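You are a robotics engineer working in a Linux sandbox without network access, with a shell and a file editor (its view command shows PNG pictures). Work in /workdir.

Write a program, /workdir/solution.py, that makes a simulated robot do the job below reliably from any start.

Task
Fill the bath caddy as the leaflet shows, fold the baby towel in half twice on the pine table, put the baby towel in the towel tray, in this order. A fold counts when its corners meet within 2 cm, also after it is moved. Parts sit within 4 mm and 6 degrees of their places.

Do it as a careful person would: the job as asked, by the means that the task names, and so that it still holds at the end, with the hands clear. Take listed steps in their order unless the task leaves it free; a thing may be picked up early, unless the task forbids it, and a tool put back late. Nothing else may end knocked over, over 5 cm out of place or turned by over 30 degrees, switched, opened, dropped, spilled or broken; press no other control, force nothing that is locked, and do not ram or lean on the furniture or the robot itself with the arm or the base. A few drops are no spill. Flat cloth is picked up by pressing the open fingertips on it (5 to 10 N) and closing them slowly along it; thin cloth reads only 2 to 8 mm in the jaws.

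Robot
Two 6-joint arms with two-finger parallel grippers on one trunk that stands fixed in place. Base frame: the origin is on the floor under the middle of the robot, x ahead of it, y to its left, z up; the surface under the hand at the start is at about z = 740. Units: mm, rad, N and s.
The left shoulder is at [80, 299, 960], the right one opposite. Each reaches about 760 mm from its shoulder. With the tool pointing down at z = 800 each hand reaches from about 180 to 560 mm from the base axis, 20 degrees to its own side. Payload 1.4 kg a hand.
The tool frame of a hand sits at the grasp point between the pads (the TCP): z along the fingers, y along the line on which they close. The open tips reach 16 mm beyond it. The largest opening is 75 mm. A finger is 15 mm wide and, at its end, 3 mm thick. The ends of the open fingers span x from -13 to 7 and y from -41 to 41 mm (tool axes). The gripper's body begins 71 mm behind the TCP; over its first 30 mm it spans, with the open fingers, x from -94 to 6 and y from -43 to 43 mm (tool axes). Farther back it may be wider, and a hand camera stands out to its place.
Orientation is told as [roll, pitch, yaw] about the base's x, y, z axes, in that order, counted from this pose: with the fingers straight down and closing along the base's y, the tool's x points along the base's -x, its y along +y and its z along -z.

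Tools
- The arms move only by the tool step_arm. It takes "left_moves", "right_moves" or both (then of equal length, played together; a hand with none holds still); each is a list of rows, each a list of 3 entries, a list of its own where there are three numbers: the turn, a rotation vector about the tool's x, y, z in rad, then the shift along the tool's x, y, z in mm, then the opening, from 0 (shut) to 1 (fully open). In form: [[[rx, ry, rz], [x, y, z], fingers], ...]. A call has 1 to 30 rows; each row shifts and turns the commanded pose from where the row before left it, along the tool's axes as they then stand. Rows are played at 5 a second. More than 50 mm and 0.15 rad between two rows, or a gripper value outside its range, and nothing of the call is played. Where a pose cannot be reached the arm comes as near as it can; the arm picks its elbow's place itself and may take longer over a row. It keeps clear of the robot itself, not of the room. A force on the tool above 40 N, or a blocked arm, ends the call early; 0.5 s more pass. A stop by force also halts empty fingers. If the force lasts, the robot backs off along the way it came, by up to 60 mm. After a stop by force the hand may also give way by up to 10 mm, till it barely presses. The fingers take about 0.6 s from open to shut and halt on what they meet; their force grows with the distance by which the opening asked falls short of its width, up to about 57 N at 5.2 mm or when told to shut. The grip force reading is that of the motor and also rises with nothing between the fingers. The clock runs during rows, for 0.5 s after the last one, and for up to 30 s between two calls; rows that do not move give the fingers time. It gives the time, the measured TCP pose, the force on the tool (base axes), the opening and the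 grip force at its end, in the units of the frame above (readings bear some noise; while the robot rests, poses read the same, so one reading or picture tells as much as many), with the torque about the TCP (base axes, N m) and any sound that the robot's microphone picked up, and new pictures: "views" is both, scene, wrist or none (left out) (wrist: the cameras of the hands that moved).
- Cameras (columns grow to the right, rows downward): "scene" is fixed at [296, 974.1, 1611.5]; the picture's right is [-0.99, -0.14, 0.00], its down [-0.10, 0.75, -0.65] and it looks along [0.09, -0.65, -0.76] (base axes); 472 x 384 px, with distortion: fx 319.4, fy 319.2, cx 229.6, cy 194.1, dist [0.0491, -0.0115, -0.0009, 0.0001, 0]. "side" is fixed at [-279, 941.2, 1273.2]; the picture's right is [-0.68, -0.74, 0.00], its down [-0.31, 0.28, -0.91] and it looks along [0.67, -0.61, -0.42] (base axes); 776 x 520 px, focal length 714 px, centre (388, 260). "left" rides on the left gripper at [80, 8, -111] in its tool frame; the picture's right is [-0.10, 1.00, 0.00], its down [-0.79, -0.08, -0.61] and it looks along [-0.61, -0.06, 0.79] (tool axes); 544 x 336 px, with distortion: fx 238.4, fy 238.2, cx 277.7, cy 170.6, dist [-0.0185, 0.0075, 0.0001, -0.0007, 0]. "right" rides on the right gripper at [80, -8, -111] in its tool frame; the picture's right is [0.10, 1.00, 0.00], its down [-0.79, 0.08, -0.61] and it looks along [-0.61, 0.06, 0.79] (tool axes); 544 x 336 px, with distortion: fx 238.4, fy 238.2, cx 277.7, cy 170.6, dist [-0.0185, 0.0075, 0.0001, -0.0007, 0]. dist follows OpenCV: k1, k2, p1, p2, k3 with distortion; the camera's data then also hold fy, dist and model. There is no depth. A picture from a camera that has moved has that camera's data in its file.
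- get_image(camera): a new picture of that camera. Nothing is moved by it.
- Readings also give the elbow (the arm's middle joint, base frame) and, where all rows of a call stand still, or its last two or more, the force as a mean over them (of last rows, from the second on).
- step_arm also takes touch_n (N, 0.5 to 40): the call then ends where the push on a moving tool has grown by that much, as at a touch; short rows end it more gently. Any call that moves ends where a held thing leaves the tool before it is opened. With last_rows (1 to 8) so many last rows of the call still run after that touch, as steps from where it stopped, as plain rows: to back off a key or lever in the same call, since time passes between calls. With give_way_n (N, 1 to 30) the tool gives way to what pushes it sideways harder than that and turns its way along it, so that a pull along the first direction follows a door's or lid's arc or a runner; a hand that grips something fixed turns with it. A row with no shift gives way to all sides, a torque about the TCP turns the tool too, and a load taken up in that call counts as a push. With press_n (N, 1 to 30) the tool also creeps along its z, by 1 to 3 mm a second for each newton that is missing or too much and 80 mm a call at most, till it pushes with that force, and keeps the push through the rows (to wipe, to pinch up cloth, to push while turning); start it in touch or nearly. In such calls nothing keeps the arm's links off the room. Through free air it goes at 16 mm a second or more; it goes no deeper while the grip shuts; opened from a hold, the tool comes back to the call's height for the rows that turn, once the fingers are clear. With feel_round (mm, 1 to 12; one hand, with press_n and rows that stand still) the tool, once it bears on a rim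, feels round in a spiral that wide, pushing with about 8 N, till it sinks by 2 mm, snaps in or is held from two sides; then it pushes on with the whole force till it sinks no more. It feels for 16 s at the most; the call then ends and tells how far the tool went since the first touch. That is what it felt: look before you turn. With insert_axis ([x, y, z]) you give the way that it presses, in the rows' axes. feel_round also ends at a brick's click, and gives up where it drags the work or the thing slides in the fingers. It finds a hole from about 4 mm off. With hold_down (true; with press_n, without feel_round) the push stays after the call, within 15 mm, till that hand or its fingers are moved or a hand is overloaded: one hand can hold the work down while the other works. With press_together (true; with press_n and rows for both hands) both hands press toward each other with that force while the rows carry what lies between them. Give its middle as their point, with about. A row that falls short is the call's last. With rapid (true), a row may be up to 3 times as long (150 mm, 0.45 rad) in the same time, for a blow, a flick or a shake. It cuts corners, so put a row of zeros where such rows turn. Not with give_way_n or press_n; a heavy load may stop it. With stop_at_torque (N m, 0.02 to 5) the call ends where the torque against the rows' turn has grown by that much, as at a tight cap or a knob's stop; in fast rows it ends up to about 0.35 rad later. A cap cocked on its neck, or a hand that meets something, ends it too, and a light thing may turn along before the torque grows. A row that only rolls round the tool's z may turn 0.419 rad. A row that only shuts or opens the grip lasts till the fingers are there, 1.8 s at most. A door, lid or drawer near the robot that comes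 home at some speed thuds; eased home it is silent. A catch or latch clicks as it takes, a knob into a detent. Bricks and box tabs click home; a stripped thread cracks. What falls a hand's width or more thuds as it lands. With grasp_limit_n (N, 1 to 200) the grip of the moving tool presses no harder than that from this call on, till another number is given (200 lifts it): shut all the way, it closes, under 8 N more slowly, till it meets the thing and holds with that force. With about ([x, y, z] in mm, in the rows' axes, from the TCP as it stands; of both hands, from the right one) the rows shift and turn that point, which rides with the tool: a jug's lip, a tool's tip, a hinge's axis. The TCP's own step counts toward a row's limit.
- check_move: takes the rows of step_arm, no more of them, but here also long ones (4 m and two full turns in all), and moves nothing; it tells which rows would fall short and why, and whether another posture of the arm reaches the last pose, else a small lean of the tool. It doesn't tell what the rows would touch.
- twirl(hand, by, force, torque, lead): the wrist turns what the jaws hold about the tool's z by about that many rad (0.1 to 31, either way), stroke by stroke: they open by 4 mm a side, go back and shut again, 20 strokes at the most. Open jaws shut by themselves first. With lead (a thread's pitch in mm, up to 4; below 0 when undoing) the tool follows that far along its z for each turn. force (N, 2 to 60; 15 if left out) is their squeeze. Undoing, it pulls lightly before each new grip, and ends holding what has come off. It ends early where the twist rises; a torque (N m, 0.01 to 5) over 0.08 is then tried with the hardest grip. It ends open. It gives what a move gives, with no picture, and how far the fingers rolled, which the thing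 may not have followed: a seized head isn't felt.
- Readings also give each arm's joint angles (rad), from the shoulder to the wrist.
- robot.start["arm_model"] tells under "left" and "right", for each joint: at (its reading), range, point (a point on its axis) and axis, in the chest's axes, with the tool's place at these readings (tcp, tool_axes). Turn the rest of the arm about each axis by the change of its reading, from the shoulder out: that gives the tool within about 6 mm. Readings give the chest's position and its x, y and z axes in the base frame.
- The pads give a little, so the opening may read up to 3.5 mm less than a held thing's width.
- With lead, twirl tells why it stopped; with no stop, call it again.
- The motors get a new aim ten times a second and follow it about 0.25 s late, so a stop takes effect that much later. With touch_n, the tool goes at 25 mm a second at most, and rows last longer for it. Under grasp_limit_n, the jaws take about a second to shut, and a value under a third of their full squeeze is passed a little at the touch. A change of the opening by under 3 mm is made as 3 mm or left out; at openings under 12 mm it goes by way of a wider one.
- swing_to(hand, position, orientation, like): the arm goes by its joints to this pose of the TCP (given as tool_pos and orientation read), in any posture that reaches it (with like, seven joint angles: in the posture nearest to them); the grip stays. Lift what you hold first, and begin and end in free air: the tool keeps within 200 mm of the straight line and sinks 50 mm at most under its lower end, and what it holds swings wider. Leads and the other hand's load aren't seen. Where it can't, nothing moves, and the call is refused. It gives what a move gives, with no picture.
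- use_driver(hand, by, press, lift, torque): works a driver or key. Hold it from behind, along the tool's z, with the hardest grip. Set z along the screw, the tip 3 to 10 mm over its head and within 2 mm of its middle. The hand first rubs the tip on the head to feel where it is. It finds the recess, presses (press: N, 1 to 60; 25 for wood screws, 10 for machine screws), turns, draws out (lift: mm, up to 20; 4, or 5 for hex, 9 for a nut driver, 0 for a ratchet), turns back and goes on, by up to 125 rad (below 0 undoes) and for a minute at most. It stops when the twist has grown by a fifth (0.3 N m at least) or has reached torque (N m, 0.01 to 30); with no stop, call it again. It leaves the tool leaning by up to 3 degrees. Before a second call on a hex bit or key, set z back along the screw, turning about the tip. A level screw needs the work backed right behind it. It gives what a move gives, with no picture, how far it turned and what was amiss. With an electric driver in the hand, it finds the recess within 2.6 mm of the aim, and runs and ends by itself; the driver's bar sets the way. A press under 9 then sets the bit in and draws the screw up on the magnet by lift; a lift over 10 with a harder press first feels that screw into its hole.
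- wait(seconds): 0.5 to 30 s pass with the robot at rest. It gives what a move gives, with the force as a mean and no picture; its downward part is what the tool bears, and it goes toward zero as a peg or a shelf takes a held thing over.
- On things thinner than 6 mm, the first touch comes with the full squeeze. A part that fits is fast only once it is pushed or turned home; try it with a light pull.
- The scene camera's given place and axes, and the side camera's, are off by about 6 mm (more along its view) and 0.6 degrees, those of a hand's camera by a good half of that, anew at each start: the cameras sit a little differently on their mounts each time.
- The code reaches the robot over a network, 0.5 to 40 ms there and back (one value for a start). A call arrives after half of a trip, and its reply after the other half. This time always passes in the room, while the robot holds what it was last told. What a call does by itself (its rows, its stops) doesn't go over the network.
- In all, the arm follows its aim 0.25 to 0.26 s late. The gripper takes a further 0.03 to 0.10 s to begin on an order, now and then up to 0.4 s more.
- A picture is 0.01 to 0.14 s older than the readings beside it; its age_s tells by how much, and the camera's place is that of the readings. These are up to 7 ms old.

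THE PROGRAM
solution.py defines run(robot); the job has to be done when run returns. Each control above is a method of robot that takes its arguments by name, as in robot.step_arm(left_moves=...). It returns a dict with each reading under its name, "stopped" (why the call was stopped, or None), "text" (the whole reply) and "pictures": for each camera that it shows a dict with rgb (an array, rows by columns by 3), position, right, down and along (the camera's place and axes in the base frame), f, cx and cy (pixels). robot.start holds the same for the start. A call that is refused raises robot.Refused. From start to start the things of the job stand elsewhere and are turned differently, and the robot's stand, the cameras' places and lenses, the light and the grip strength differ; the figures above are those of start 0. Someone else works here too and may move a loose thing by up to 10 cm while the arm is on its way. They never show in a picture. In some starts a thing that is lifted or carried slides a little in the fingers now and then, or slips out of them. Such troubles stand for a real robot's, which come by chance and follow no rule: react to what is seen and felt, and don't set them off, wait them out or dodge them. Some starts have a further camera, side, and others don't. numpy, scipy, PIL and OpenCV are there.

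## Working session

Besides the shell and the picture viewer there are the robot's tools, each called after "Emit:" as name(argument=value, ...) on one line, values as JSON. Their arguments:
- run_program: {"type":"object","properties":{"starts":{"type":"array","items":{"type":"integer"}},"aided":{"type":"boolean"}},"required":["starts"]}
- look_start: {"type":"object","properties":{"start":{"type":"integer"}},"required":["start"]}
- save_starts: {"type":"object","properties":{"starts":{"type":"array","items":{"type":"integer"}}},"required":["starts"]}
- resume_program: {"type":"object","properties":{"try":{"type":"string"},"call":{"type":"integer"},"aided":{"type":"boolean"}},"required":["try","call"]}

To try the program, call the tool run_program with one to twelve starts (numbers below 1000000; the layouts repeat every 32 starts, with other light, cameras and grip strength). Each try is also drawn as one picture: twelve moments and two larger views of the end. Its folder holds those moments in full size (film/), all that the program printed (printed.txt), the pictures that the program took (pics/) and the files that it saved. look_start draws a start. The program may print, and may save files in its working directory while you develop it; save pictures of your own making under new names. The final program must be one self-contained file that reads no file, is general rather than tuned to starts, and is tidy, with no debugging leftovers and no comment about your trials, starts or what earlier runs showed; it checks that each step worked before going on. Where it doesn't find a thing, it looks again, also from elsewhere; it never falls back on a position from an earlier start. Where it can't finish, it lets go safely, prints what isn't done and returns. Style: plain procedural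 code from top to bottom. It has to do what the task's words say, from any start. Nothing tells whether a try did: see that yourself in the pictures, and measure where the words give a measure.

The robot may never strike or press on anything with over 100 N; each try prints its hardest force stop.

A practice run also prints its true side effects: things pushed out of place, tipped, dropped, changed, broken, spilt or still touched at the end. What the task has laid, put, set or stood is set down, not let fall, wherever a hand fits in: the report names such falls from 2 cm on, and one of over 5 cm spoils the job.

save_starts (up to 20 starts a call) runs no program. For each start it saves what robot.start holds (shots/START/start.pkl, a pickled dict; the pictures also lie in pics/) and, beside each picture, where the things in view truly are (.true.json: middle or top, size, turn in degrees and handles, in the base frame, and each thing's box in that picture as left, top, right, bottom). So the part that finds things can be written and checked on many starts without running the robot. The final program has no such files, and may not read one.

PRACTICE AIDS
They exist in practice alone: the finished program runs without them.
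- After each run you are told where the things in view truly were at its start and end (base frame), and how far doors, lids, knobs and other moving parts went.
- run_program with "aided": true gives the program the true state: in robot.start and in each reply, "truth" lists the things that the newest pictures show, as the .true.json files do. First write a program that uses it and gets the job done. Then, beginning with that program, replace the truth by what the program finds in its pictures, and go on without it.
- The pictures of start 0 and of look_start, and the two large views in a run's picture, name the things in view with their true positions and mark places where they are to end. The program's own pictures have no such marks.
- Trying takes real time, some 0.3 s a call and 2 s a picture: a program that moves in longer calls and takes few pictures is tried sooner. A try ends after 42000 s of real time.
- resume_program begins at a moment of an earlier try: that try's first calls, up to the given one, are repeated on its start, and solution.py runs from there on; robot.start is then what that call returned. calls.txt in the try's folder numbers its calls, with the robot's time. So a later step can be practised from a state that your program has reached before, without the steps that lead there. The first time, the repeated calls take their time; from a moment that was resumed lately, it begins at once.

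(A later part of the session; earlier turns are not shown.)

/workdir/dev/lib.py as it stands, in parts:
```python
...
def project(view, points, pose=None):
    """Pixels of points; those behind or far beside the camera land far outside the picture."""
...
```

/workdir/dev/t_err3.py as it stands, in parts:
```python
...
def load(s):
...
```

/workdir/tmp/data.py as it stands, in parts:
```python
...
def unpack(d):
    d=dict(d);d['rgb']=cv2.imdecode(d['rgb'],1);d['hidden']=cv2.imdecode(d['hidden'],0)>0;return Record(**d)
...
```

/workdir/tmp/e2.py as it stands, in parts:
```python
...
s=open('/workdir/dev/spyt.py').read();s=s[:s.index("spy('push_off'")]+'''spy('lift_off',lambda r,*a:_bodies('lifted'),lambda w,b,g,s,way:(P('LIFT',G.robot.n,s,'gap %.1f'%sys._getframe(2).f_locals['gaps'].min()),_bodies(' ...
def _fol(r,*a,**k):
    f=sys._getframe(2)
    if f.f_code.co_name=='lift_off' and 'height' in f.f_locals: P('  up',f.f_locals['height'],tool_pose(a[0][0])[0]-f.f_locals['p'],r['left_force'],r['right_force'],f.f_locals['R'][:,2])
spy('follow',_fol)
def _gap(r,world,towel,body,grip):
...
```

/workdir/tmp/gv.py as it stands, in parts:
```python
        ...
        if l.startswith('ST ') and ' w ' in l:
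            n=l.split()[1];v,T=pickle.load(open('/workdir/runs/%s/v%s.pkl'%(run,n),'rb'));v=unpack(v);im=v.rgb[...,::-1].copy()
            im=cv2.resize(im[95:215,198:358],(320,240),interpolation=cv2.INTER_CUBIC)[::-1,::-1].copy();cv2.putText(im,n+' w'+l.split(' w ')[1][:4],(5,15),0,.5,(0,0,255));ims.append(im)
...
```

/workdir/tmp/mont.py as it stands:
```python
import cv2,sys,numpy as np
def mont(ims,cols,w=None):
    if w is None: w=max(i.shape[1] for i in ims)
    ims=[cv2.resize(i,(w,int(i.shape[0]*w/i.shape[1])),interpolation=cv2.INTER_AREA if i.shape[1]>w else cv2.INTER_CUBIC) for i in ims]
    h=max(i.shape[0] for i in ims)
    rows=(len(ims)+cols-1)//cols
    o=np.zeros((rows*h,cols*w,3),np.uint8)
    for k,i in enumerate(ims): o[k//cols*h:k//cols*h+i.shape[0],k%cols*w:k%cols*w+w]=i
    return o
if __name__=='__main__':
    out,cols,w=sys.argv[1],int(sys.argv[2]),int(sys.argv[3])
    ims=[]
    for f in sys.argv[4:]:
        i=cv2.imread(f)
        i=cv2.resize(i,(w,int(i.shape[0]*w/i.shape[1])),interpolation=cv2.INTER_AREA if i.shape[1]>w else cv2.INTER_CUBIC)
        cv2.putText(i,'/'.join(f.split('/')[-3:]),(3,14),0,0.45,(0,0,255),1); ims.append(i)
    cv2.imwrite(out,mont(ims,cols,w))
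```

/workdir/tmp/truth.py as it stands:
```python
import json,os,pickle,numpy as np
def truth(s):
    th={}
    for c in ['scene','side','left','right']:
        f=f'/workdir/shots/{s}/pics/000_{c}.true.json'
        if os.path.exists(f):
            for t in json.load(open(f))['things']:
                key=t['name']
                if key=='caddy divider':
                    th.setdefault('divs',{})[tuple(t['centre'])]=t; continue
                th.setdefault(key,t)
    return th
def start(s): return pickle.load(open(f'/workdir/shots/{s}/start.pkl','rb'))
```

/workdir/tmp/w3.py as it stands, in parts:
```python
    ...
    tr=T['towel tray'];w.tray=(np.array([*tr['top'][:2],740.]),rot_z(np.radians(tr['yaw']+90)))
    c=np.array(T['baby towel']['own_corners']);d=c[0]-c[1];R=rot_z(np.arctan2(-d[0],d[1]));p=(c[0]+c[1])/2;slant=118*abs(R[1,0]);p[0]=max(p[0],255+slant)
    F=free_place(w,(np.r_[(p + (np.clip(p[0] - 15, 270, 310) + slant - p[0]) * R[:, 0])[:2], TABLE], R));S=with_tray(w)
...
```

Emit:
run_program(starts=[57,55,32,39,41,42,45,46,48,50,59,63], aided=true)

```text
start 57: the program ran to its end; ended at 386 s after 270 calls; force stops 0; side effects: none; picture: runs/118_start57/film.png
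truly, at the start (base frame, mm): bath caddy middle [460.0, 357.0, 760.0], turned -90.0 degrees; bath foam bottle middle [581.0, 558.0, 802.0], turned -120.0 degrees; shampoo bottle middle [576.0, 716.0, 799.0], turned 52.0 degrees; body milk bottle middle [488.0, 585.0, 794.0], turned -94.0 degrees; massage oil bottle middle [309.0, 473.0, 789.0], turned -41.0 degrees; caddy divider middle [315.0, 609.0, 769.0], turned -94.0 degrees; caddy divider middle [312.0, 557.0, 769.0], turned -94.0 degrees; baby soap middle [601.0, 391.0, 752.0], turned 79.0 degrees; cream jar middle [418.0, 559.0, 763.0], turned 146.0 degrees; little duck middle [319.0, 399.0, 764.0], turned 127.0 degrees; baby hairbrush middle [263.0, 208.0, 805.0], turned -88.0 degrees; bath thermometer middle [325.0, 213.0, 797.0], turned -88.0 degrees; baby towel middle [391.0, 52.0, 745.0], its own corners [[223.0, 182.0, 743.0], [222.0, -77.0, 743.0], [558.0, -57.0, 743.0], [562.0, 170.0, 743.0]], 96% lying open; pine table top [595.0, 200.0, 740.0], turned -90.0 degrees; towel tray top [354.0, -211.0, 744.0], turned -96.0 degrees; slotted block middle [314.0, 583.0, 750.0], turned -94.0 degrees
truly, at the end (base frame, mm): bath caddy middle [460.0, 357.0, 760.0], turned -90.0 degrees; bath foam bottle middle [581.0, 558.0, 802.0], turned -120.0 degrees; shampoo bottle middle [576.0, 716.0, 799.0], turned 52.0 degrees; body milk bottle middle [488.0, 585.0, 794.0], turned -94.0 degrees; massage oil bottle middle [309.0, 473.0, 789.0], turned -41.0 degrees; caddy divider middle [315.0, 609.0, 769.0], turned -94.0 degrees; caddy divider middle [312.0, 557.0, 769.0], turned -94.0 degrees; baby soap middle [601.0, 391.0, 752.0], turned 79.0 degrees; cream jar middle [418.0, 559.0, 763.0], turned 146.0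 degrees; little duck middle [319.0, 399.0, 764.0], turned 127.0 degrees; baby hairbrush middle [263.0, 208.0, 805.0], turned -88.0 degrees; bath thermometer middle [325.0, 213.0, 797.0], turned -88.0 degrees; baby towel middle [350.0, -218.0, 756.0], its own corners [[421.0, -157.0, 753.0], [431.0, -158.0, 756.0], [431.0, -171.0, 769.0], [421.0, -158.0, 747.0]], 27% lying open; pine table top [595.0, 200.0, 740.0], turned -90.0 degrees; towel tray top [352.0, -237.0, 744.0], turned -96.0 degrees; towel tray middle [352.0, -237.0, 754.0], turned -96.0 degrees

start 55: the program ran to its end; ended at 337 s after 241 calls; force stops 0; side effects: none; picture: runs/118_start55/film.png
truly, at the start (base frame, mm): bath caddy middle [455.0, 316.0, 760.0], turned -90.0 degrees; bath foam bottle middle [570.0, 516.0, 802.0], turned -163.0 degrees; shampoo bottle middle [450.0, 691.0, 799.0], turned 79.0 degrees; body milk bottle middle [580.0, 331.0, 794.0], turned -60.0 degrees; massage oil bottle middle [331.0, 490.0, 789.0], turned 166.0 degrees; caddy divider middle [337.0, 619.0, 769.0], turned -100.0 degrees; caddy divider middle [328.0, 567.0, 769.0], turned -100.0 degrees; baby soap middle [528.0, 684.0, 752.0], turned 104.0 degrees; cream jar middle [269.0, 473.0, 763.0], turned 78.0 degrees; little duck middle [331.0, 347.0, 764.0], turned 6.0 degrees; baby hairbrush middle [253.0, 220.0, 805.0], turned -89.0 degrees; bath thermometer middle [315.0, 224.0, 797.0], turned -89.0 degrees; baby towel middle [449.0, 55.0, 745.0], its own corners [[274.0, 176.0, 743.0], [288.0, -83.0, 743.0], [622.0, -42.0, 743.0], [612.0, 183.0, 743.0]], 96% lying open; pine table top [595.0, 200.0, 740.0], turned -90.0 degrees; towel tray top [462.0, -248.0, 744.0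], turned -109.0 degrees; brush block middle [284.0, 224.0, 756.0], turned -89.0 degrees
truly, at the end (base frame, mm): bath caddy middle [455.0, 316.0, 760.0], turned -90.0 degrees; bath foam bottle middle [570.0, 516.0, 802.0], turned -163.0 degrees; shampoo bottle middle [450.0, 691.0, 799.0], turned 79.0 degrees; body milk bottle middle [580.0, 331.0, 794.0], turned -60.0 degrees; massage oil bottle middle [331.0, 490.0, 789.0], turned 166.0 degrees; caddy divider middle [337.0, 619.0, 769.0], turned -100.0 degrees; caddy divider middle [328.0, 567.0, 769.0], turned -100.0 degrees; baby soap middle [528.0, 684.0, 752.0], turned 104.0 degrees; cream jar middle [269.0, 473.0, 763.0], turned 78.0 degrees; little duck middle [331.0, 347.0, 764.0], turned 6.0 degrees; baby hairbrush middle [253.0, 220.0, 805.0], turned -89.0 degrees; bath thermometer middle [315.0, 224.0, 797.0], turned -89.0 degrees; baby towel middle [447.0, -254.0, 756.0], its own corners [[526.0, -202.0, 754.0], [530.0, -202.0, 759.0], [532.0, -213.0, 774.0], [533.0, -205.0, 747.0]], 27% lying open; pine table top [595.0, 200.0, 740.0], turned -90.0 degrees; towel tray top [455.0, -269.0, 744.0], turned -109.0 degrees; towel tray middle [455.0, -269.0, 754.0], turned -109.0 degrees

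start 32: the program ran to its end; ended at 287 s after 208 calls; force stops 0; side effects: none; picture: runs/118_start32/film.png
truly, at the start (base frame, mm): bath caddy middle [535.0, 350.0, 760.0], turned -96.0 degrees; bath foam bottle middle [329.0, 742.0, 802.0], turned -82.0 degrees; shampoo bottle middle [398.0, 497.0, 799.0], turned 45.0 degrees; body milk bottle middle [586.0, 595.0, 794.0], turned -105.0 degrees; massage oil bottle middle [407.0, 654.0, 789.0], turned -15.0 degrees; caddy divider middle [275.0, 595.0, 769.0], turned -67.0 degrees; caddy divider middle [296.0, 547.0, 769.0], turned -67.0 degrees; baby soap middle [467.0, 604.0, 752.0], turned -3.0 degrees; cream jar middle [325.0, 388.0, 763.0], turned 55.0 degrees; little duck middle [311.0, 294.0, 764.0], turned -144.0 degrees; baby hairbrush middle [286.0, 206.0, 805.0], turned -85.0 degrees; bath thermometer middle [348.0, 215.0, 797.0], turned -85.0 degrees; baby towel middle [433.0, 47.0, 745.0], its own corners [[263.0, 175.0, 743.0], [266.0, -84.0, 743.0], [602.0, -59.0, 743.0], [602.0, 167.0, 743.0]], 95% lying open; towel tray top [487.0, -239.0, 744.0], turned -77.0 degrees; slotted block middle [286.0, 571.0, 750.0], turned -67.0 degrees; brush block middle [317.0, 212.0, 756.0], turned -85.0 degrees
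truly, at the end (base frame, mm): bath caddy middle [535.0, 350.0, 760.0], turned -96.0 degrees; bath foam bottle middle [329.0, 742.0, 802.0], turned -82.0 degrees; shampoo bottle middle [398.0, 497.0, 799.0], turned 45.0 degrees; body milk bottle middle [586.0, 595.0, 794.0], turned -105.0 degrees; massage oil bottle middle [407.0, 654.0, 789.0], turned -15.0 degrees; caddy divider middle [275.0, 595.0, 769.0], turned -67.0 degrees; caddy divider middle [296.0, 547.0, 769.0], turned -67.0 degrees; baby soap middle [467.0, 604.0, 752.0], turned -3.0 degrees; cream jar middle [325.0, 388.0, 763.0], turned 55.0 degrees; little duck middle [311.0, 294.0, 764.0], turned -144.0 degrees; baby hairbrush middle [286.0, 206.0, 805.0], turned -85.0 degrees; bath thermometer middle [348.0, 215.0, 797.0], turned -85.0 degrees; baby towel middle [478.0, -230.0, 756.0], its own corners [[518.0, -143.0, 754.0], [520.0, -141.0, 760.0], [527.0, -150.0, 764.0], [525.0, -142.0, 747.0]], 27% lying open; pine table top [595.0, 200.0, 740.0], turned -90.0 degrees; towel tray top [487.0, -239.0, 744.0], turned -77.0 degrees; towel tray middle [487.0, -239.0, 754.0], turned -77.0 degrees

start 39: the program ran to its end; ended at 289 s after 208 calls; force stops 0; side effects: none; picture: runs/118_start39/film.png
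truly, at the start (base frame, mm): bath caddy middle [459.0, 408.0, 760.0], turned -90.0 degrees; bath foam bottle middle [514.0, 700.0, 802.0], turned -79.0 degrees; shampoo bottle middle [585.0, 541.0, 799.0], turned -164.0 degrees; body milk bottle middle [582.0, 612.0, 794.0], turned 33.0 degrees; massage oil bottle middle [290.0, 719.0, 789.0], turned -95.0 degrees; caddy divider middle [387.0, 637.0, 769.0], turned -109.0 degrees; caddy divider middle [370.0, 588.0, 769.0], turned -109.0 degrees; baby soap middle [393.0, 764.0, 752.0], turned -64.0 degrees; cream jar middle [303.0, 440.0, 763.0], turned 54.0 degrees; little duck middle [489.0, 610.0, 764.0], turned -173.0 degrees; baby hairbrush middle [277.0, 333.0, 805.0], turned -70.0 degrees; bath thermometer middle [334.0, 358.0, 797.0], turned -70.0 degrees; baby towel middle [455.0, 97.0, 745.0], its own corners [[292.0, 234.0, 743.0], [281.0, -25.0, 743.0], [618.0, -18.0, 743.0], [630.0, 208.0, 743.0]], 95% lying open; pine table top [595.0, 250.0, 740.0], turned -90.0 degrees; towel tray top [418.0, -204.0, 744.0], turned -110.0 degrees; towel tray middle [418.0, -204.0, 754.0], turned -110.0 degrees
truly, at the end (base frame, mm): bath caddy middle [459.0, 408.0, 760.0], turned -90.0 degrees; bath foam bottle middle [514.0, 700.0, 802.0], turned -79.0 degrees; shampoo bottle middle [585.0, 541.0, 799.0], turned -164.0 degrees; body milk bottle middle [582.0, 612.0, 794.0], turned 33.0 degrees; massage oil bottle middle [290.0, 719.0, 789.0], turned -95.0 degrees; caddy divider middle [387.0, 637.0, 769.0], turned -109.0 degrees; caddy divider middle [370.0, 588.0, 769.0], turned -109.0 degrees; baby soap middle [393.0, 764.0, 752.0], turned -64.0 degrees; cream jar middle [303.0, 440.0, 763.0], turned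 54.0 degrees; little duck middle [489.0, 610.0, 764.0], turned -173.0 degrees; baby hairbrush middle [277.0, 333.0, 805.0], turned -70.0 degrees; bath thermometer middle [334.0, 358.0, 797.0], turned -70.0 degrees; baby towel middle [417.0, -189.0, 756.0], its own corners [[499.0, -140.0, 754.0], [507.0, -143.0, 760.0], [509.0, -154.0, 768.0], [505.0, -144.0, 747.0]], 28% lying open; pine table top [595.0, 250.0, 740.0], turned -90.0 degrees; towel tray top [418.0, -204.0, 744.0], turned -110.0 degrees; brush block middle [305.0, 347.0, 756.0], turned -70.0 degrees

start 41: the program ran to its end; ended at 296 s after 211 calls; force stops 0; side effects: none; picture: runs/118_start41/film.png
truly, at the start (base frame, mm): bath caddy middle [472.0, 343.0, 760.0], turned 91.0 degrees; bath foam bottle middle [541.0, 531.0, 802.0], turned 93.0 degrees; shampoo bottle middle [327.0, 718.0, 799.0], turned 21.0 degrees; body milk bottle middle [541.0, 587.0, 794.0], turned -12.0 degrees; massage oil bottle middle [227.0, 472.0, 789.0], turned -21.0 degrees; caddy divider middle [291.0, 609.0, 769.0], turned -74.0 degrees; caddy divider middle [305.0, 559.0, 769.0], turned -74.0 degrees; baby soap middle [277.0, 318.0, 752.0], turned 53.0 degrees; cream jar middle [317.0, 424.0, 763.0], turned 111.0 degrees; little duck middle [402.0, 662.0, 764.0], turned -44.0 degrees; baby hairbrush middle [291.0, 219.0, 805.0], turned -95.0 degrees; bath thermometer middle [353.0, 217.0, 797.0], turned -95.0 degrees; baby towel middle [441.0, 36.0, 745.0], its own corners [[271.0, 164.0, 743.0], [274.0, -95.0, 743.0], [610.0, -70.0, 743.0], [610.0, 156.0, 743.0]], 95% lying open; pine table top [595.0, 200.0, 740.0], turned -90.0 degrees; towel tray top [494.0, -277.0, 744.0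], turned -69.0 degrees; brush block middle [323.0, 219.0, 756.0], turned -95.0 degrees
truly, at the end (base frame, mm): bath caddy middle [472.0, 343.0, 760.0], turned 91.0 degrees; bath foam bottle middle [541.0, 531.0, 802.0], turned 93.0 degrees; shampoo bottle middle [327.0, 718.0, 799.0], turned 21.0 degrees; body milk bottle middle [541.0, 587.0, 794.0], turned -12.0 degrees; massage oil bottle middle [227.0, 472.0, 789.0], turned -21.0 degrees; caddy divider middle [291.0, 609.0, 769.0], turned -74.0 degrees; caddy divider middle [305.0, 559.0, 769.0], turned -74.0 degrees; baby soap middle [277.0, 318.0, 752.0], turned 53.0 degrees; cream jar middle [317.0, 424.0, 763.0], turned 111.0 degrees; little duck middle [402.0, 662.0, 764.0], turned -44.0 degrees; baby hairbrush middle [291.0, 219.0, 805.0], turned -95.0 degrees; bath thermometer middle [353.0, 217.0, 797.0], turned -95.0 degrees; baby towel middle [477.0, -270.0, 756.0], its own corners [[513.0, -177.0, 752.0], [511.0, -177.0, 757.0], [521.0, -187.0, 769.0], [518.0, -177.0, 747.0]], 27% lying open; pine table top [595.0, 200.0, 740.0], turned -90.0 degrees; towel tray top [494.0, -277.0, 744.0], turned -69.0 degrees; towel tray middle [494.0, -277.0, 754.0], turned -69.0 degrees

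start 42: the program ran to its end; ended at 298 s after 210 calls; force stops 0; side effects: none; picture: runs/118_start42/film.png
truly, at the start (base frame, mm): bath caddy middle [509.0, 408.0, 760.0], turned -90.0 degrees; bath foam bottle middle [640.0, 632.0, 802.0], turned 59.0 degrees; shampoo bottle middle [447.0, 669.0, 799.0], turned 23.0 degrees; body milk bottle middle [631.0, 406.0, 794.0], turned -1.0 degrees; massage oil bottle middle [287.0, 553.0, 789.0], turned -96.0 degrees; caddy divider middle [318.0, 673.0, 769.0], turned -83.0 degrees; caddy divider middle [325.0, 622.0, 769.0], turned -83.0 degrees; baby soap middle [361.0, 499.0, 752.0], turned -90.0 degrees; cream jar middle [613.0, 723.0, 763.0], turned -1.0 degrees; little duck middle [292.0, 465.0, 764.0], turned 53.0 degrees; baby hairbrush middle [305.0, 357.0, 805.0], turned -74.0 degrees; bath thermometer middle [363.0, 377.0, 797.0], turned -74.0 degrees; baby towel middle [440.0, 95.0, 745.0], its own corners [[278.0, 233.0, 743.0], [266.0, -26.0, 743.0], [602.0, -21.0, 743.0], [616.0, 205.0, 743.0]], 96% lying open; pine table top [645.0, 250.0, 740.0], turned -90.0 degrees; towel tray top [416.0, -143.0, 744.0], turned -85.0 degrees; brush block middle [334.0, 368.0, 756.0], turned -74.0 degrees
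truly, at the end (base frame, mm): bath caddy middle [509.0, 408.0, 760.0], turned -90.0 degrees; bath foam bottle middle [640.0, 632.0, 802.0], turned 59.0 degrees; shampoo bottle middle [447.0, 669.0, 799.0], turned 23.0 degrees; body milk bottle middle [631.0, 406.0, 794.0], turned -1.0 degrees; massage oil bottle middle [287.0, 553.0, 789.0], turned -96.0 degrees; caddy divider middle [318.0, 673.0, 769.0], turned -83.0 degrees; caddy divider middle [325.0, 622.0, 769.0], turned -83.0 degrees; baby soap middle [361.0, 499.0, 752.0], turned -90.0 degrees; cream jar middle [613.0, 723.0, 763.0], turned -1.0 degrees; little duck middle [292.0, 465.0, 764.0], turned 53.0 degrees; baby hairbrush middle [305.0, 357.0, 805.0], turned -74.0 degrees; bath thermometer middle [363.0, 377.0, 797.0], turned -74.0 degrees; baby towel middle [403.0, -137.0, 756.0], its own corners [[451.0, -52.0, 755.0], [452.0, -51.0, 761.0], [461.0, -62.0, 765.0], [460.0, -52.0, 747.0]], 28% lying open; pine table top [645.0, 250.0, 740.0], turned -90.0 degrees; towel tray top [416.0, -143.0, 744.0], turned -85.0 degrees; towel tray middle [416.0, -143.0, 754.0], turned -85.0 degrees

start 45: the program ran to its end; ended at 288 s after 207 calls; force stops 0; side effects: none; picture: runs/118_start45/film.png
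truly, at the start (base frame, mm): bath caddy middle [523.0, 329.0, 760.0], turned -89.0 degrees; bath foam bottle middle [334.0, 729.0, 802.0], turned 113.0 degrees; shampoo bottle middle [331.0, 396.0, 799.0], turned 178.0 degrees; body milk bottle middle [492.0, 525.0, 794.0], turned -52.0 degrees; massage oil bottle middle [508.0, 679.0, 789.0], turned 55.0 degrees; caddy divider middle [405.0, 575.0, 769.0], turned -114.0 degrees; caddy divider middle [383.0, 528.0, 769.0], turned -114.0 degrees; baby soap middle [250.0, 404.0, 752.0], turned -63.0 degrees; cream jar middle [346.0, 315.0, 763.0], turned 126.0 degrees; little duck middle [618.0, 634.0, 764.0], turned 151.0 degrees; baby hairbrush middle [309.0, 217.0, 805.0], turned -78.0 degrees; bath thermometer middle [369.0, 233.0, 797.0], turned -78.0 degrees; baby towel middle [425.0, 51.0, 745.0], its own corners [[259.0, 183.0, 743.0], [255.0, -76.0, 743.0], [591.0, -59.0, 743.0], [597.0, 167.0, 743.0]], 95% lying open; pine table top [595.0, 200.0, 740.0], turned -90.0 degrees; towel tray top [503.0, -244.0, 744.0], turned -106.0 degrees; brush block middle [339.0, 226.0, 756.0], turned -78.0 degrees
truly, at the end (base frame, mm): bath caddy middle [523.0, 329.0, 760.0], turned -89.0 degrees; bath foam bottle middle [334.0, 729.0, 802.0], turned 113.0 degrees; shampoo bottle middle [331.0, 396.0, 799.0], turned 178.0 degrees; body milk bottle middle [492.0, 525.0, 794.0], turned -52.0 degrees; massage oil bottle middle [508.0, 679.0, 789.0], turned 55.0 degrees; caddy divider middle [405.0, 575.0, 769.0], turned -114.0 degrees; caddy divider middle [383.0, 528.0, 769.0], turned -114.0 degrees; baby soap middle [250.0, 404.0, 752.0], turned -63.0 degrees; cream jar middle [346.0, 315.0, 763.0], turned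 126.0 degrees; little duck middle [618.0, 634.0, 764.0], turned 151.0 degrees; baby hairbrush middle [309.0, 217.0, 805.0], turned -78.0 degrees; bath thermometer middle [369.0, 233.0, 797.0], turned -78.0 degrees; baby towel middle [505.0, -230.0, 755.0], its own corners [[585.0, -176.0, 754.0], [590.0, -177.0, 760.0], [591.0, -190.0, 766.0], [588.0, -178.0, 747.0]], 27% lying open; pine table top [595.0, 200.0, 740.0], turned -90.0 degrees; towel tray top [503.0, -244.0, 744.0], turned -106.0 degrees; towel tray middle [503.0, -244.0, 754.0], turned -106.0 degrees

start 46: the program ran to its end; ended at 347 s after 246 calls; force stops 1, the hardest at 42 N; side effects: none; picture: runs/118_start46/film.png
truly, at the start (base frame, mm): bath caddy middle [459.0, 358.0, 760.0], turned -90.0 degrees; bath foam bottle middle [450.0, 593.0, 802.0], turned -7.0 degrees; shampoo bottle middle [599.0, 280.0, 799.0], turned -53.0 degrees; body milk bottle middle [704.0, 597.0, 794.0], turned -14.0 degrees; massage oil bottle middle [530.0, 577.0, 789.0], turned 54.0 degrees; caddy divider middle [353.0, 660.0, 769.0], turned -70.0 degrees; caddy divider middle [371.0, 611.0, 769.0], turned -70.0 degrees; baby soap middle [262.0, 690.0, 752.0], turned -71.0 degrees; cream jar middle [367.0, 543.0, 763.0], turned -175.0 degrees; little duck middle [263.0, 345.0, 764.0], turned -36.0 degrees; baby hairbrush middle [252.0, 247.0, 805.0], turned -108.0 degrees; bath thermometer middle [312.0, 230.0, 797.0], turned -108.0 degrees; baby towel middle [408.0, 41.0, 745.0], its own corners [[239.0, 170.0, 743.0], [240.0, -89.0, 743.0], [576.0, -66.0, 743.0], [578.0, 160.0, 743.0]], 96% lying open; pine table top [595.0, 200.0, 740.0], turned -90.0 degrees; towel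 tray top [365.0, -214.0, 744.0], turned -97.0 degrees; brush block middle [282.0, 240.0, 756.0], turned -108.0 degrees
truly, at the end (base frame, mm): bath caddy middle [459.0, 358.0, 760.0], turned -90.0 degrees; bath foam bottle middle [450.0, 593.0, 802.0], turned -7.0 degrees; shampoo bottle middle [599.0, 280.0, 799.0], turned -53.0 degrees; body milk bottle middle [704.0, 597.0, 794.0], turned -14.0 degrees; massage oil bottle middle [530.0, 577.0, 789.0], turned 54.0 degrees; caddy divider middle [353.0, 660.0, 769.0], turned -70.0 degrees; caddy divider middle [371.0, 611.0, 769.0], turned -70.0 degrees; baby soap middle [262.0, 690.0, 752.0], turned -71.0 degrees; cream jar middle [367.0, 543.0, 763.0], turned -175.0 degrees; little duck middle [263.0, 345.0, 764.0], turned -36.0 degrees; baby hairbrush middle [252.0, 247.0, 805.0], turned -108.0 degrees; bath thermometer middle [312.0, 230.0, 797.0], turned -108.0 degrees; baby towel middle [365.0, -215.0, 756.0], its own corners [[444.0, -157.0, 753.0], [449.0, -158.0, 759.0], [448.0, -168.0, 767.0], [447.0, -160.0, 747.0]], 27% lying open; pine table top [595.0, 200.0, 740.0], turned -90.0 degrees; towel tray top [363.0, -234.0, 744.0], turned -97.0 degrees; towel tray middle [363.0, -234.0, 754.0], turned -97.0 degrees
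While pressing on the towel: stopped in row 5 (right hand): the force on the tool passed its limit at 42 N (the readings are from after the stop); the commanded pose is now the measured one

start 48: the program ran to its end; ended at 382 s after 270 calls; force stops 0; side effects: none; picture: runs/118_start48/film.png
truly, at the start (base frame, mm): bath caddy middle [459.0, 358.0, 760.0], turned -90.0 degrees; bath foam bottle middle [621.0, 452.0, 802.0], turned 52.0 degrees; shampoo bottle middle [592.0, 746.0, 799.0], turned 73.0 degrees; body milk bottle middle [487.0, 626.0, 794.0], turned -32.0 degrees; massage oil bottle middle [596.0, 293.0, 789.0], turned 146.0 degrees; caddy divider middle [256.0, 553.0, 769.0], turned -95.0 degrees; caddy divider middle [252.0, 501.0, 769.0], turned -95.0 degrees; baby soap middle [403.0, 670.0, 752.0], turned -67.0 degrees; cream jar middle [277.0, 382.0, 763.0], turned -47.0 degrees; little duck middle [257.0, 289.0, 764.0], turned -164.0 degrees; baby hairbrush middle [251.0, 212.0, 805.0], turned -97.0 degrees; bath thermometer middle [313.0, 208.0, 797.0], turned -97.0 degrees; baby towel middle [385.0, 44.0, 745.0], its own corners [[207.0, 161.0, 743.0], [227.0, -98.0, 743.0], [560.0, -51.0, 743.0], [546.0, 175.0, 743.0]], 96% lying open; pine table top [595.0, 200.0, 740.0], turned -90.0 degrees; towel tray top [419.0, -216.0, 744.0], turned -92.0 degrees; slotted block middle [254.0, 527.0, 750.0], turned -95.0 degrees
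truly, at the end (base frame, mm): bath caddy middle [459.0, 358.0, 760.0], turned -90.0 degrees; bath foam bottle middle [621.0, 452.0, 802.0], turned 52.0 degrees; shampoo bottle middle [592.0, 746.0, 799.0], turned 73.0 degrees; body milk bottle middle [487.0, 626.0, 794.0], turned -32.0 degrees; massage oil bottle middle [596.0, 293.0, 789.0], turned 146.0 degrees; caddy divider middle [256.0, 553.0, 769.0], turned -95.0 degrees; caddy divider middle [252.0, 501.0, 769.0], turned -95.0 degrees; baby soap middle [403.0, 670.0, 752.0], turned -67.0 degrees; cream jar middle [277.0, 382.0, 763.0], turned -47.0 degrees; little duck middle [257.0, 289.0, 764.0], turned -164.0 degrees; baby hairbrush middle [251.0, 212.0, 805.0], turned -97.0 degrees; baby towel middle [413.0, -226.0, 756.0], its own corners [[479.0, -156.0, 752.0], [483.0, -156.0, 759.0], [484.0, -165.0, 771.0], [486.0, -158.0, 747.0]], 27% lying open; pine table top [595.0, 200.0, 740.0], turned -90.0 degrees; towel tray top [418.0, -240.0, 744.0], turned -93.0 degrees; towel tray middle [418.0, -240.0, 754.0], turned -93.0 degrees; brush block middle [282.0, 212.0, 756.0], turned -97.0 degrees

start 50: the program ran to its end; ended at 393 s after 271 calls; force stops 0; side effects: none; picture: runs/118_start50/film.png
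truly, at the start (base frame, mm): bath caddy middle [492.0, 425.0, 760.0], turned -98.0 degrees; bath foam bottle middle [597.0, 729.0, 802.0], turned 87.0 degrees; shampoo bottle middle [433.0, 609.0, 799.0], turned -11.0 degrees; body milk bottle middle [359.0, 558.0, 794.0], turned -136.0 degrees; massage oil bottle middle [365.0, 407.0, 789.0], turned 169.0 degrees; caddy divider middle [317.0, 724.0, 769.0], turned -87.0 degrees; caddy divider middle [319.0, 672.0, 769.0], turned -87.0 degrees; baby soap middle [217.0, 711.0, 752.0], turned 177.0 degrees; cream jar middle [215.0, 570.0, 763.0], turned 36.0 degrees; little duck middle [253.0, 446.0, 764.0], turned -166.0 degrees; baby hairbrush middle [203.0, 316.0, 805.0], turned -70.0 degrees; bath thermometer middle [260.0, 340.0, 797.0], turned -70.0 degrees; baby towel middle [384.0, 155.0, 745.0], its own corners [[211.0, 279.0, 743.0], [220.0, 19.0, 743.0], [555.0, 53.0, 743.0], [550.0, 279.0, 743.0]], 95% lying open; pine table top [545.0, 300.0, 740.0], turned -90.0 degrees; towel tray top [381.0, -110.0, 744.0], turned -76.0 degrees; towel tray middle [381.0, -110.0, 754.0], turned -76.0 degrees
truly, at the end (base frame, mm): bath caddy middle [492.0, 425.0, 760.0], turned -98.0 degrees; bath foam bottle middle [597.0, 729.0, 802.0], turned 87.0 degrees; shampoo bottle middle [433.0, 609.0, 799.0], turned -11.0 degrees; body milk bottle middle [359.0, 558.0, 794.0], turned -136.0 degrees; massage oil bottle middle [365.0, 407.0, 789.0], turned 169.0 degrees; caddy divider middle [317.0, 724.0, 769.0], turned -87.0 degrees; caddy divider middle [319.0, 672.0, 769.0], turned -87.0 degrees; baby soap middle [217.0, 711.0, 752.0], turned 177.0 degrees; cream jar middle [215.0, 570.0, 763.0], turned 36.0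 degrees; little duck middle [253.0, 446.0, 764.0], turned -166.0 degrees; baby hairbrush middle [203.0, 316.0, 805.0], turned -70.0 degrees; bath thermometer middle [260.0, 340.0, 797.0], turned -70.0 degrees; baby towel middle [379.0, -119.0, 756.0], its own corners [[434.0, -35.0, 754.0], [434.0, -34.0, 760.0], [441.0, -45.0, 766.0], [441.0, -39.0, 747.0]], 27% lying open; pine table top [545.0, 300.0, 740.0], turned -90.0 degrees; towel tray top [388.0, -136.0, 744.0], turned -76.0 degrees; brush block middle [231.0, 329.0, 756.0], turned -70.0 degrees

start 59: the program ran to its end; ended at 341 s after 236 calls; force stops 0; side effects: none; picture: runs/118_start59/film.png
truly, at the start (base frame, mm): bath caddy middle [460.0, 344.0, 760.0], turned -90.0 degrees; bath foam bottle middle [459.0, 564.0, 802.0], turned 18.0 degrees; shampoo bottle middle [330.0, 473.0, 799.0], turned -13.0 degrees; body milk bottle middle [584.0, 474.0, 794.0], turned -154.0 degrees; massage oil bottle middle [397.0, 740.0, 789.0], turned -180.0 degrees; caddy divider middle [270.0, 591.0, 769.0], turned -69.0 degrees; caddy divider middle [288.0, 542.0, 769.0], turned -69.0 degrees; baby soap middle [542.0, 602.0, 752.0], turned 7.0 degrees; cream jar middle [331.0, 376.0, 763.0], turned -146.0 degrees; little duck middle [249.0, 345.0, 764.0], turned -153.0 degrees; baby hairbrush middle [267.0, 235.0, 805.0], turned -95.0 degrees; bath thermometer middle [329.0, 232.0, 797.0], turned -95.0 degrees; baby towel middle [395.0, 70.0, 745.0], its own corners [[222.0, 193.0, 743.0], [232.0, -66.0, 743.0], [567.0, -32.0, 743.0], [561.0, 195.0, 743.0]], 97% lying open; pine table top [595.0, 200.0, 740.0], turned -90.0 degrees; towel tray top [480.0, -247.0, 744.0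], turned -78.0 degrees; brush block middle [298.0, 235.0, 756.0], turned -95.0 degrees
truly, at the end (base frame, mm): bath caddy middle [460.0, 344.0, 760.0], turned -90.0 degrees; bath foam bottle middle [459.0, 564.0, 802.0], turned 18.0 degrees; shampoo bottle middle [330.0, 473.0, 799.0], turned -13.0 degrees; body milk bottle middle [584.0, 474.0, 794.0], turned -154.0 degrees; massage oil bottle middle [397.0, 740.0, 789.0], turned -180.0 degrees; caddy divider middle [270.0, 591.0, 769.0], turned -69.0 degrees; caddy divider middle [288.0, 542.0, 769.0], turned -69.0 degrees; baby soap middle [542.0, 602.0, 752.0], turned 7.0 degrees; cream jar middle [331.0, 376.0, 763.0], turned -146.0 degrees; little duck middle [249.0, 345.0, 764.0], turned -153.0 degrees; baby hairbrush middle [267.0, 235.0, 805.0], turned -95.0 degrees; bath thermometer middle [329.0, 232.0, 797.0], turned -95.0 degrees; baby towel middle [473.0, -230.0, 756.0], its own corners [[524.0, -147.0, 754.0], [528.0, -146.0, 760.0], [538.0, -158.0, 765.0], [530.0, -147.0, 747.0]], 27% lying open; pine table top [595.0, 200.0, 740.0], turned -90.0 degrees; towel tray top [480.0, -247.0, 744.0], turned -78.0 degrees; towel tray middle [480.0, -247.0, 754.0], turned -78.0 degrees

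start 63: the program ran to its end; ended at 291 s after 207 calls; force stops 0; side effects: none; picture: runs/118_start63/film.png
truly, at the start (base frame, mm): bath caddy middle [509.0, 408.0, 760.0], turned -90.0 degrees; bath foam bottle middle [723.0, 521.0, 802.0], turned 11.0 degrees; shampoo bottle middle [512.0, 754.0, 799.0], turned -78.0 degrees; body milk bottle middle [631.0, 451.0, 794.0], turned 102.0 degrees; massage oil bottle middle [339.0, 673.0, 789.0], turned -131.0 degrees; caddy divider middle [443.0, 653.0, 769.0], turned -120.0 degrees; caddy divider middle [417.0, 607.0, 769.0], turned -120.0 degrees; baby soap middle [578.0, 628.0, 752.0], turned 126.0 degrees; cream jar middle [303.0, 498.0, 763.0], turned -23.0 degrees; little duck middle [382.0, 453.0, 764.0], turned -96.0 degrees; baby hairbrush middle [327.0, 341.0, 805.0], turned -98.0 degrees; bath thermometer middle [389.0, 334.0, 797.0], turned -98.0 degrees; baby towel middle [475.0, 118.0, 745.0], its own corners [[301.0, 240.0, 743.0], [313.0, -19.0, 743.0], [647.0, 18.0, 743.0], [640.0, 244.0, 743.0]], 95% lying open; pine table top [645.0, 250.0, 740.0], turned -90.0 degrees; towel tray top [560.0, -205.0, 744.0], turned -59.0 degrees; brush block middle [358.0, 339.0, 756.0], turned -98.0 degrees
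truly, at the end (base frame, mm): bath caddy middle [509.0, 408.0, 760.0], turned -90.0 degrees; bath foam bottle middle [723.0, 521.0, 802.0], turned 11.0 degrees; shampoo bottle middle [512.0, 754.0, 799.0], turned -78.0 degrees; body milk bottle middle [631.0, 451.0, 794.0], turned 102.0 degrees; massage oil bottle middle [339.0, 673.0, 789.0], turned -131.0 degrees; caddy divider middle [443.0, 653.0, 769.0], turned -120.0 degrees; caddy divider middle [417.0, 607.0, 769.0], turned -120.0 degrees; baby soap middle [578.0, 628.0, 752.0], turned 126.0 degrees; cream jar middle [303.0, 498.0, 763.0], turned -23.0 degrees; little duck middle [382.0, 453.0, 764.0], turned -96.0 degrees; baby hairbrush middle [327.0, 341.0, 805.0], turned -98.0 degrees; bath thermometer middle [389.0, 334.0, 797.0], turned -98.0 degrees; baby towel middle [546.0, -198.0, 756.0], its own corners [[548.0, -111.0, 751.0], [564.0, -101.0, 752.0], [573.0, -99.0, 773.0], [554.0, -108.0, 747.0]], 28% lying open; pine table top [645.0, 250.0, 740.0], turned -90.0 degrees; towel tray top [560.0, -205.0, 744.0], turned -59.0 degrees; towel tray middle [560.0, -205.0, 754.0], turned -59.0 degrees
```

```bash
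cd /workdir/tmp && python3 ts.py 118
```

```text
32 L(-6 9)R(9 16) | r3.6 (-7 9)(-4 13)(-11 2) =14 | r7.9 (-8 2)(-6 6)(-2 -11) =17 | j (-7 1)(-5 2)(0 -8) =11
39 L(-8 9)R(4 14) | r5.9 (-7 9)(1 5)(-1 -4) =14 | r8.5 (-8 6)(1 5)(5 -10) =20 | j (-7 2)(2 2)(7 -8) =17
41 L(-5 8)R(1 18) | r4.1 (-6 7)(-9 11)(-10 1) =14 | r8.4 (-5 3)(-8 8)(-4 -8) =17 | j (-5 2)(-7 2)(-1 -10) =14
42 L(-9 9)R(1 14) | l5.6 (-9 9)(-6 4)(-5 -1) =13 | r8.1 (-9 7)(-7 2)(-2 -12) =20 | j (-9 1)(-8 2)(0 -10) =14
45 L(0 7)R(8 13) | r5.2 (-1 7)(3 6)(-4 -7) =15 | r8.0 (-4 2)(1 3)(3 -14) =17 | j (-3 1)(2 2)(6 -11) =15
46 L(-2 10)R(6 22) | r3.8 (-2 9)(1 1)(-9 0) =11 | r8.2 (-3 8)(2 -1)(-1 -10) =18 | j (-3 3)(2 2)(2 -8) =12
48 L(-9 11)R(6 19) | r3.8 (-8 9)(-7 8)(-12 0) =12 | r8.8 (-7 6)(-4 7)(-4 -8) =15 | j (-7 2)(-3 2)(-2 -7) =10
50 L(-7 11)R(5 20) | l5.1 (-8 11)(-8 8)(-10 0) =14 | r7.8 (-3 7)(-3 8)(-2 -5) =13 | j (-6 6)(-6 7)(-1 -6) =13
55 L(-8 7)R(4 10) | r4.2 (-8 7)(-5 13)(-8 1) =14 | r8.8 (-9 3)(-5 9)(-1 -9) =18 | j (-8 1)(-4 2)(2 -8)z27 =13
57 L(3 7)R(20 18) | r3.9 (3 7)(12 5)(-8 -3) =21 | r8.7 (0 5)(11 5)(9 -14) =21 | j (0 1)(10 1)(11 -12) =17
59 L(-6 7)R(1 14) | r3.9 (-6 6)(-2 3)(-6 -6) =12 | r8.2 (-5 4)(-1 3)(3 -13) =19 | j (-6 1)(-2 1)(6 -12) =18
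63 L(-7 9)R(6 14) | r4.8 (-6 9)(10 5)(8 -1) =17 | r9.4 (-6 4)(12 9)(17 -6) =25 | j (-7 1)(12 1)(21 -2)z26 =28
```

```bash
cd /workdir && awk '/STAGE 0/{n++} n>=3' runs/118_start57/log.txt | grep -v -E 'CORNER|pre' | head -16 | cut -c1-200; echo; awk '/STAGE 1/{n++} n>=1' runs/118_start63/log.txt | head -20 | cut -c1-200; cd tmp; python3 r1.py 118 | cut -c1-200
```

```text
STAGE 0 136
 EDGE 136 [250.9  47.7] yaw -2.3 half 126.4 moved [ 4.2 -2.6] true [(0, 0, 133), (1, -2, -122)]
 lane [274.1  31.8] [  0. -15.]
 EDGE 145 [251.7  51.2] yaw -3.0 half 128.4 moved [0.7 3.6] true [(0, -2, 130), (1, -1, -125)]
 GRIP 148 [2.8, 2.9] [0.0, 0.4] l s0.10  c0.8 [('l', array([-2.6,  1.3, -0.6]), array([10. , -0.5])), ('r', array([ 0.2, -1.1,  3.7]), array([11.2, 38.4]))]
SNAP grip 149 [ 268  175  753  261  -60  743  548 -103  743  576  155  743] 757.0 0.94
 CARRY 150 [('l', 2.8, array([ 3.4, -6.7,  0.1]), array([ 5. , -0.3])), ('r', 2.9, array([3.9, 9.8, 4.6]), array([ 6.6, 38.6]))]
SNAP carry 151 [ 275  175  765  260  -69  755  548 -103  743  576  155  743] 766.0 0.93
 CARRY 152 [('l', 2.8, array([ 5.1, -9.7,  0.4]), array([0., 0.])), ('r', 2.8, array([6.6, 8.1, 2.9]), array([ 1.5, 38.9]))]
SNAP carry 153 [ 220  157  912  210  -88  898  430 -101  743  441  158  743] 913.0 0.71
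 EDGE 157 [437.9  28.3] yaw -1.6 half 125.9 moved [ 5.2 -3. ] true [(2, 4, 129), (3, 0, -130)]
 CARRY 158 [('l', 2.8, array([ 7.3, -8.1,  0.5]), array([0., 0.])), ('r', 2.8, array([4.8, 9.4, 1.4]), array([ 1.1, 38.9]))]
SNAP carry 159 [ 368  167  835  357  -77  820  430 -101  743  441  158  743] 835.0 0.51
 CARRY 164 [('l', 2.8, array([ 6.3, -9.5,  0.4]), array([0., 0.])), ('r', 2.8, array([6.2, 6. , 2.2]), array([ 1.1, 38.9]))]
SNAP carry 165 [ 405  161  789  397  -83  776  430 -101  743  441  158  743] 790.0 0.5
SNAP fold1 169 [ 444  165  750  451  -84  753  430 -101  743  441  158  743] 759.0 0.52

STAGE 1 122
 EDGE 122 [394.8 -17.6] yaw 4.7 half 84.6 moved [6.1 1. ] true [(1, 6, -90), (2, -7, -84)]
 EDGE 128 [396.1 -21.4] yaw 3.4 half 84.6 moved [-3.9 -1.1] true [(1, 12, -89), (2, -2, -83)]
TRAY none 128
 GRIP 131 [4.8] [-0.1] r s0.40 d150 c1.7 [('r', array([-2.4,  0.6, -0.9]), array([ 7.7, 39.3]))]
SNAP grip 132 [459 249 750 482  -1 750 471 -16 743 465 241 743] 767.0 0.5
 CARRY 133 [('r', 4.8, array([0.5, 1.2, 0.4]), array([10. ,  0.6]))]
SNAP carry 134 [465 112 750 484 -19 846 476 -72 852 471 103 743] 869.0 0.35
 EDGE 136 [378.4 101.2] yaw 4.9 half 84.4 moved [ 2.8 -6.7] true [(0, -3, 87), (3, 6, 92)]
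 CARRY 137 [('r', 4.8, array([-0.8,  1.5, -1.5]), array([9.9, 0.8]))]
SNAP carry 138 [465 112 750 473  74 817 468  55 823 471 103 743] 844.0 0.27
 EDGE 140 [391.8 101.5] yaw 4.7 half 84.8 moved [ 0.9 13.4] true [(0, -4, 74), (1, 33, 78), (3, 5, 79)]
 CARRY 141 [('r', 4.8, array([-2.4, -2.2, -2.2]), array([ 8.7, 15.6]))]
SNAP carry 142 [465 112 750 477 107 768 474  95 781 471 103 743] 806.0 0.25
 pre 142
SNAP fold2 146 [465 112 749 481 109 750 479 102 760 471 103 743] 774.0 0.28
REL fold2 [-6  9 10  6  8 -1] z [ 9 10 20  3] max 17
 BOX 162 [392.  46.] 0.0 [192. 144.] 2
STAGE 2 162
TRAY 166 [ 559.2 -210. ] yaw 30.0 (array([-0.8, -5. ]), np.float64(-1.0))
118_42  l w5.6 a-0.10 s0.40 d0 t-15 m(0 0 1) L1(3 -9) L2(-4 0) pre3(-5 -7 28) pre4(-5 -13 34) L3(-2 -5) L4(-1 -10)
118_50  l w5.1 a-0.05 s0.40 d0 t-15 m(-1 0 0) L1(5 -15) L2(-1 -3) pre3(-2 -13 37) pre4(-4 -20 42) L3(-1 -6) L4(-4 -14)
118_32  r w3.6 a-0.05 s0.40 d120 t0 m(0 1 1) L1(5 -7) L2(0 1) pre3(4 -7 42) pre4(-6 -16 47) L3(2 5) L4(-5 -5)
118_39  r w5.9 a-0.05 s0.40 d120 t14 m(0 -3 -2) L1(5 -5) L2(-1 2) pre3(5 -6 37) pre4(3 -15 41) L3(6 0) L4(5 -9)
118_41  r w4.1 a0.00 s0.40 d120 t-5 m(1 -1 0) L1(7 -8) L2(2 0) pre3(-4 -4 36) pre4(-4 -21 51) L3(0 3) L4(-1 -6)
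118_45  r w5.2 a-0.05 s0.40 d120 t0 m(0 -2 0) L1(0 -9) L2(-1 -2) pre3(2 -7 29) pre4(-3 -19 34) L3(2 -3) L4(-4 -16)
118_46  r w3.8 a-0.05 s0.40 d120 t-5 m(0 0 -2) L1(3 -7) L2(1 1) pre3(2 -13 36) pre4(-9 -17 49) L3(4 -6) L4(-6 -7)
118_48  r w3.8 a-0.05 s0.40 d120 t-4 m(1 0 0) L1(6 -7) L2(-1 1) pre3(-3 -3 31) pre4(-6 -14 41) L3(0 0) L4(-5 -7)
118_55  r w4.2 a-0.05 s0.40 d120 t-9 m(0 0 0) L1(6 -6) L2(0 0) pre3(3 -6 41) pre4(-5 -18 52) L3(1 6) L4(-1 -5)
118_57  r w3.9 a-0.05 s0.40 d120 t-5 m(2 0 -3) L1(-4 0) L2(-1 6) pre3(1 3 25) pre4(-17 -21 51) L3(7 3) L4(-12 -3)
118_59  r w3.9 a-0.05 s0.40 d120 t-5 m(1 0 0) L1(10 -2) L2(4 3) pre3(6 -3 32) pre4(3 -13 40) L3(8 0) L4(4 -8)
118_63  r w4.8 a-0.10 s0.40 d150 t15 m(-2 -2 -2) L1(-5 -4) L2(-10 4) pre3(0 -1 28) pre4(-3 -13 41) L3(4 0) L4(2 -6)
3.697722295779716 [-199.2    6.6    3.5    3.1    3. ] 0.7395571167479673
```

```bash
cd /workdir/tmp && cat > ev.py <<'E'
# ev.py RUN:n ... : hand views with true corners
from data import *
from mont import mont
ims=[]
for arg in sys.argv[1:]:
    run,idx=arg.split(':');run=run.replace('_','_start')
    for n in idx.split(','):
        v,T=pickle.load(open('/workdir/runs/%s/v%s.pkl'%(run,n),'rb'));v=unpack(v);im=v.rgb[...,::-1].copy()
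        t=next((t for t in T if t['name']=='baby towel'),None)
        for k,q in enumerate(project(v,np.array(t['own_corners'],float))): cv2.circle(im,tuple(int(x) for x in q.clip(-999,999)),2,[(0,255,0),(0,255,255),(0,0,255),(255,255,255)][k],-1)
        im=im[::-1,::-1].copy();cv2.putText(im,arg.split(':')[0]+' '+n,(5,15),0,.5,(0,0,255));ims.append(im)
cv2.imwrite('a.png',mont(ims,2))
E
grep EDGE ../runs/118_start32/log.txt | sed -n 6,7p; python3 ev.py 118_63:136,140 118_32:136,140
```

```text
 EDGE 137 [366.9  61.7] yaw 3.5 half 84.5 moved [-4.5  0.7] true [(0, 0, 84), (3, 10, 91)]
 EDGE 141 [367.6  59.5] yaw 4.0 half 84.5 moved [2.2 0.5] true [(0, -2, 84), (1, 40, 92), (2, 48, 81), (3, 9, 90)]Traceback (most recent call last):
  File "/workdir/tmp/ev.py", line 8, in <module>
    v,T=pickle.load(open('/workdir/runs/%s/v%s.pkl'%(run,n),'rb'));v=unpack(v);im=v.rgb[...,::-1].copy()
                    ~~~~^^^^^^^^^^^^^^^^^^^^^^^^^^^^^^^^^^^^^^^^^
FileNotFoundError: [Errno 2] No such file or directory: '/workdir/runs/118_start32/v136.pkl'
```

View /workdir/tmp/a.png

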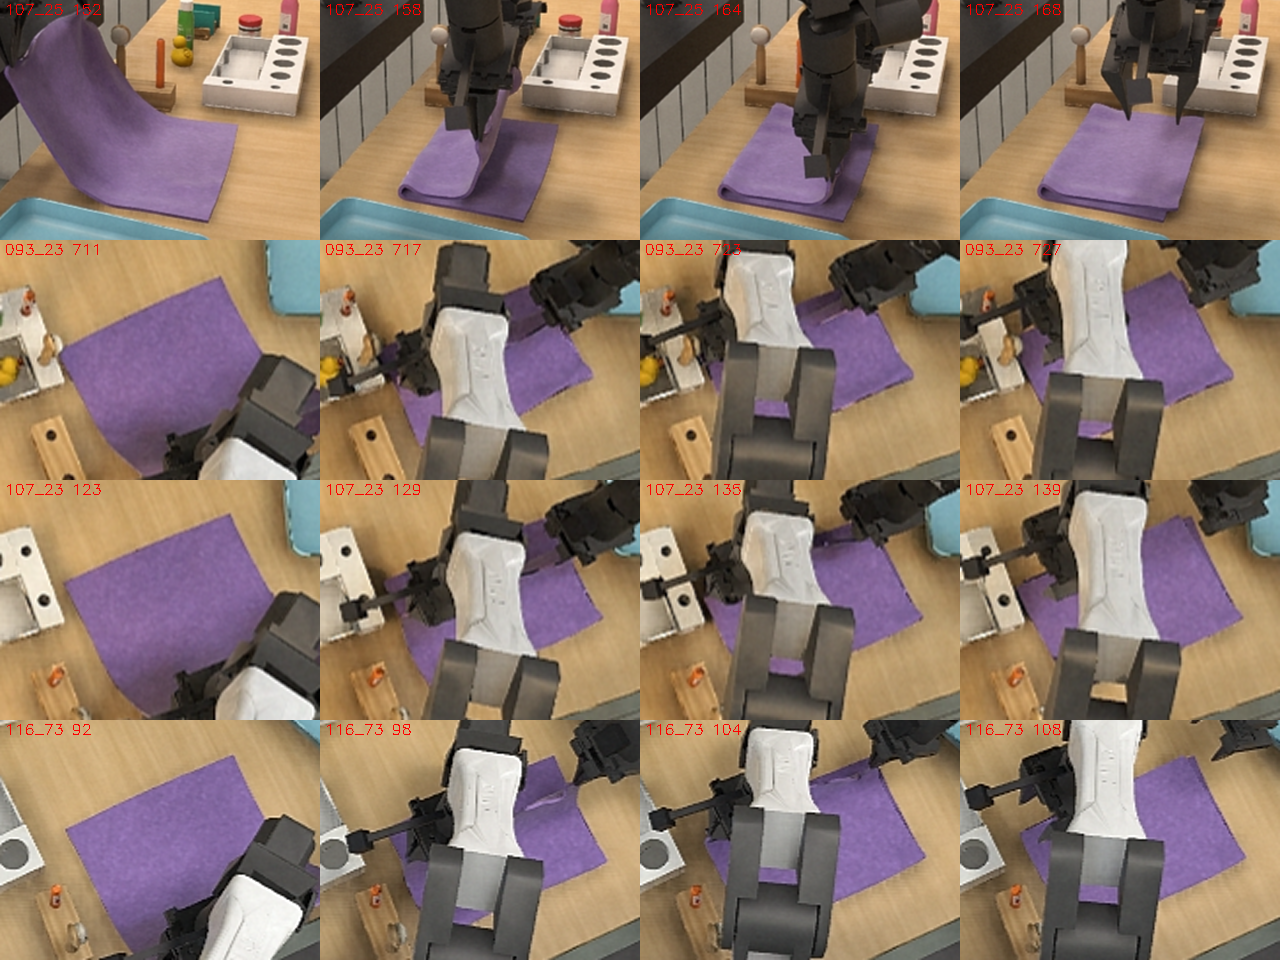

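```bash
cd /workdir/tmp && rm a.png; python3 ev.py 118_63:136,140 118_32:137,141
```

```text
(no output)
```

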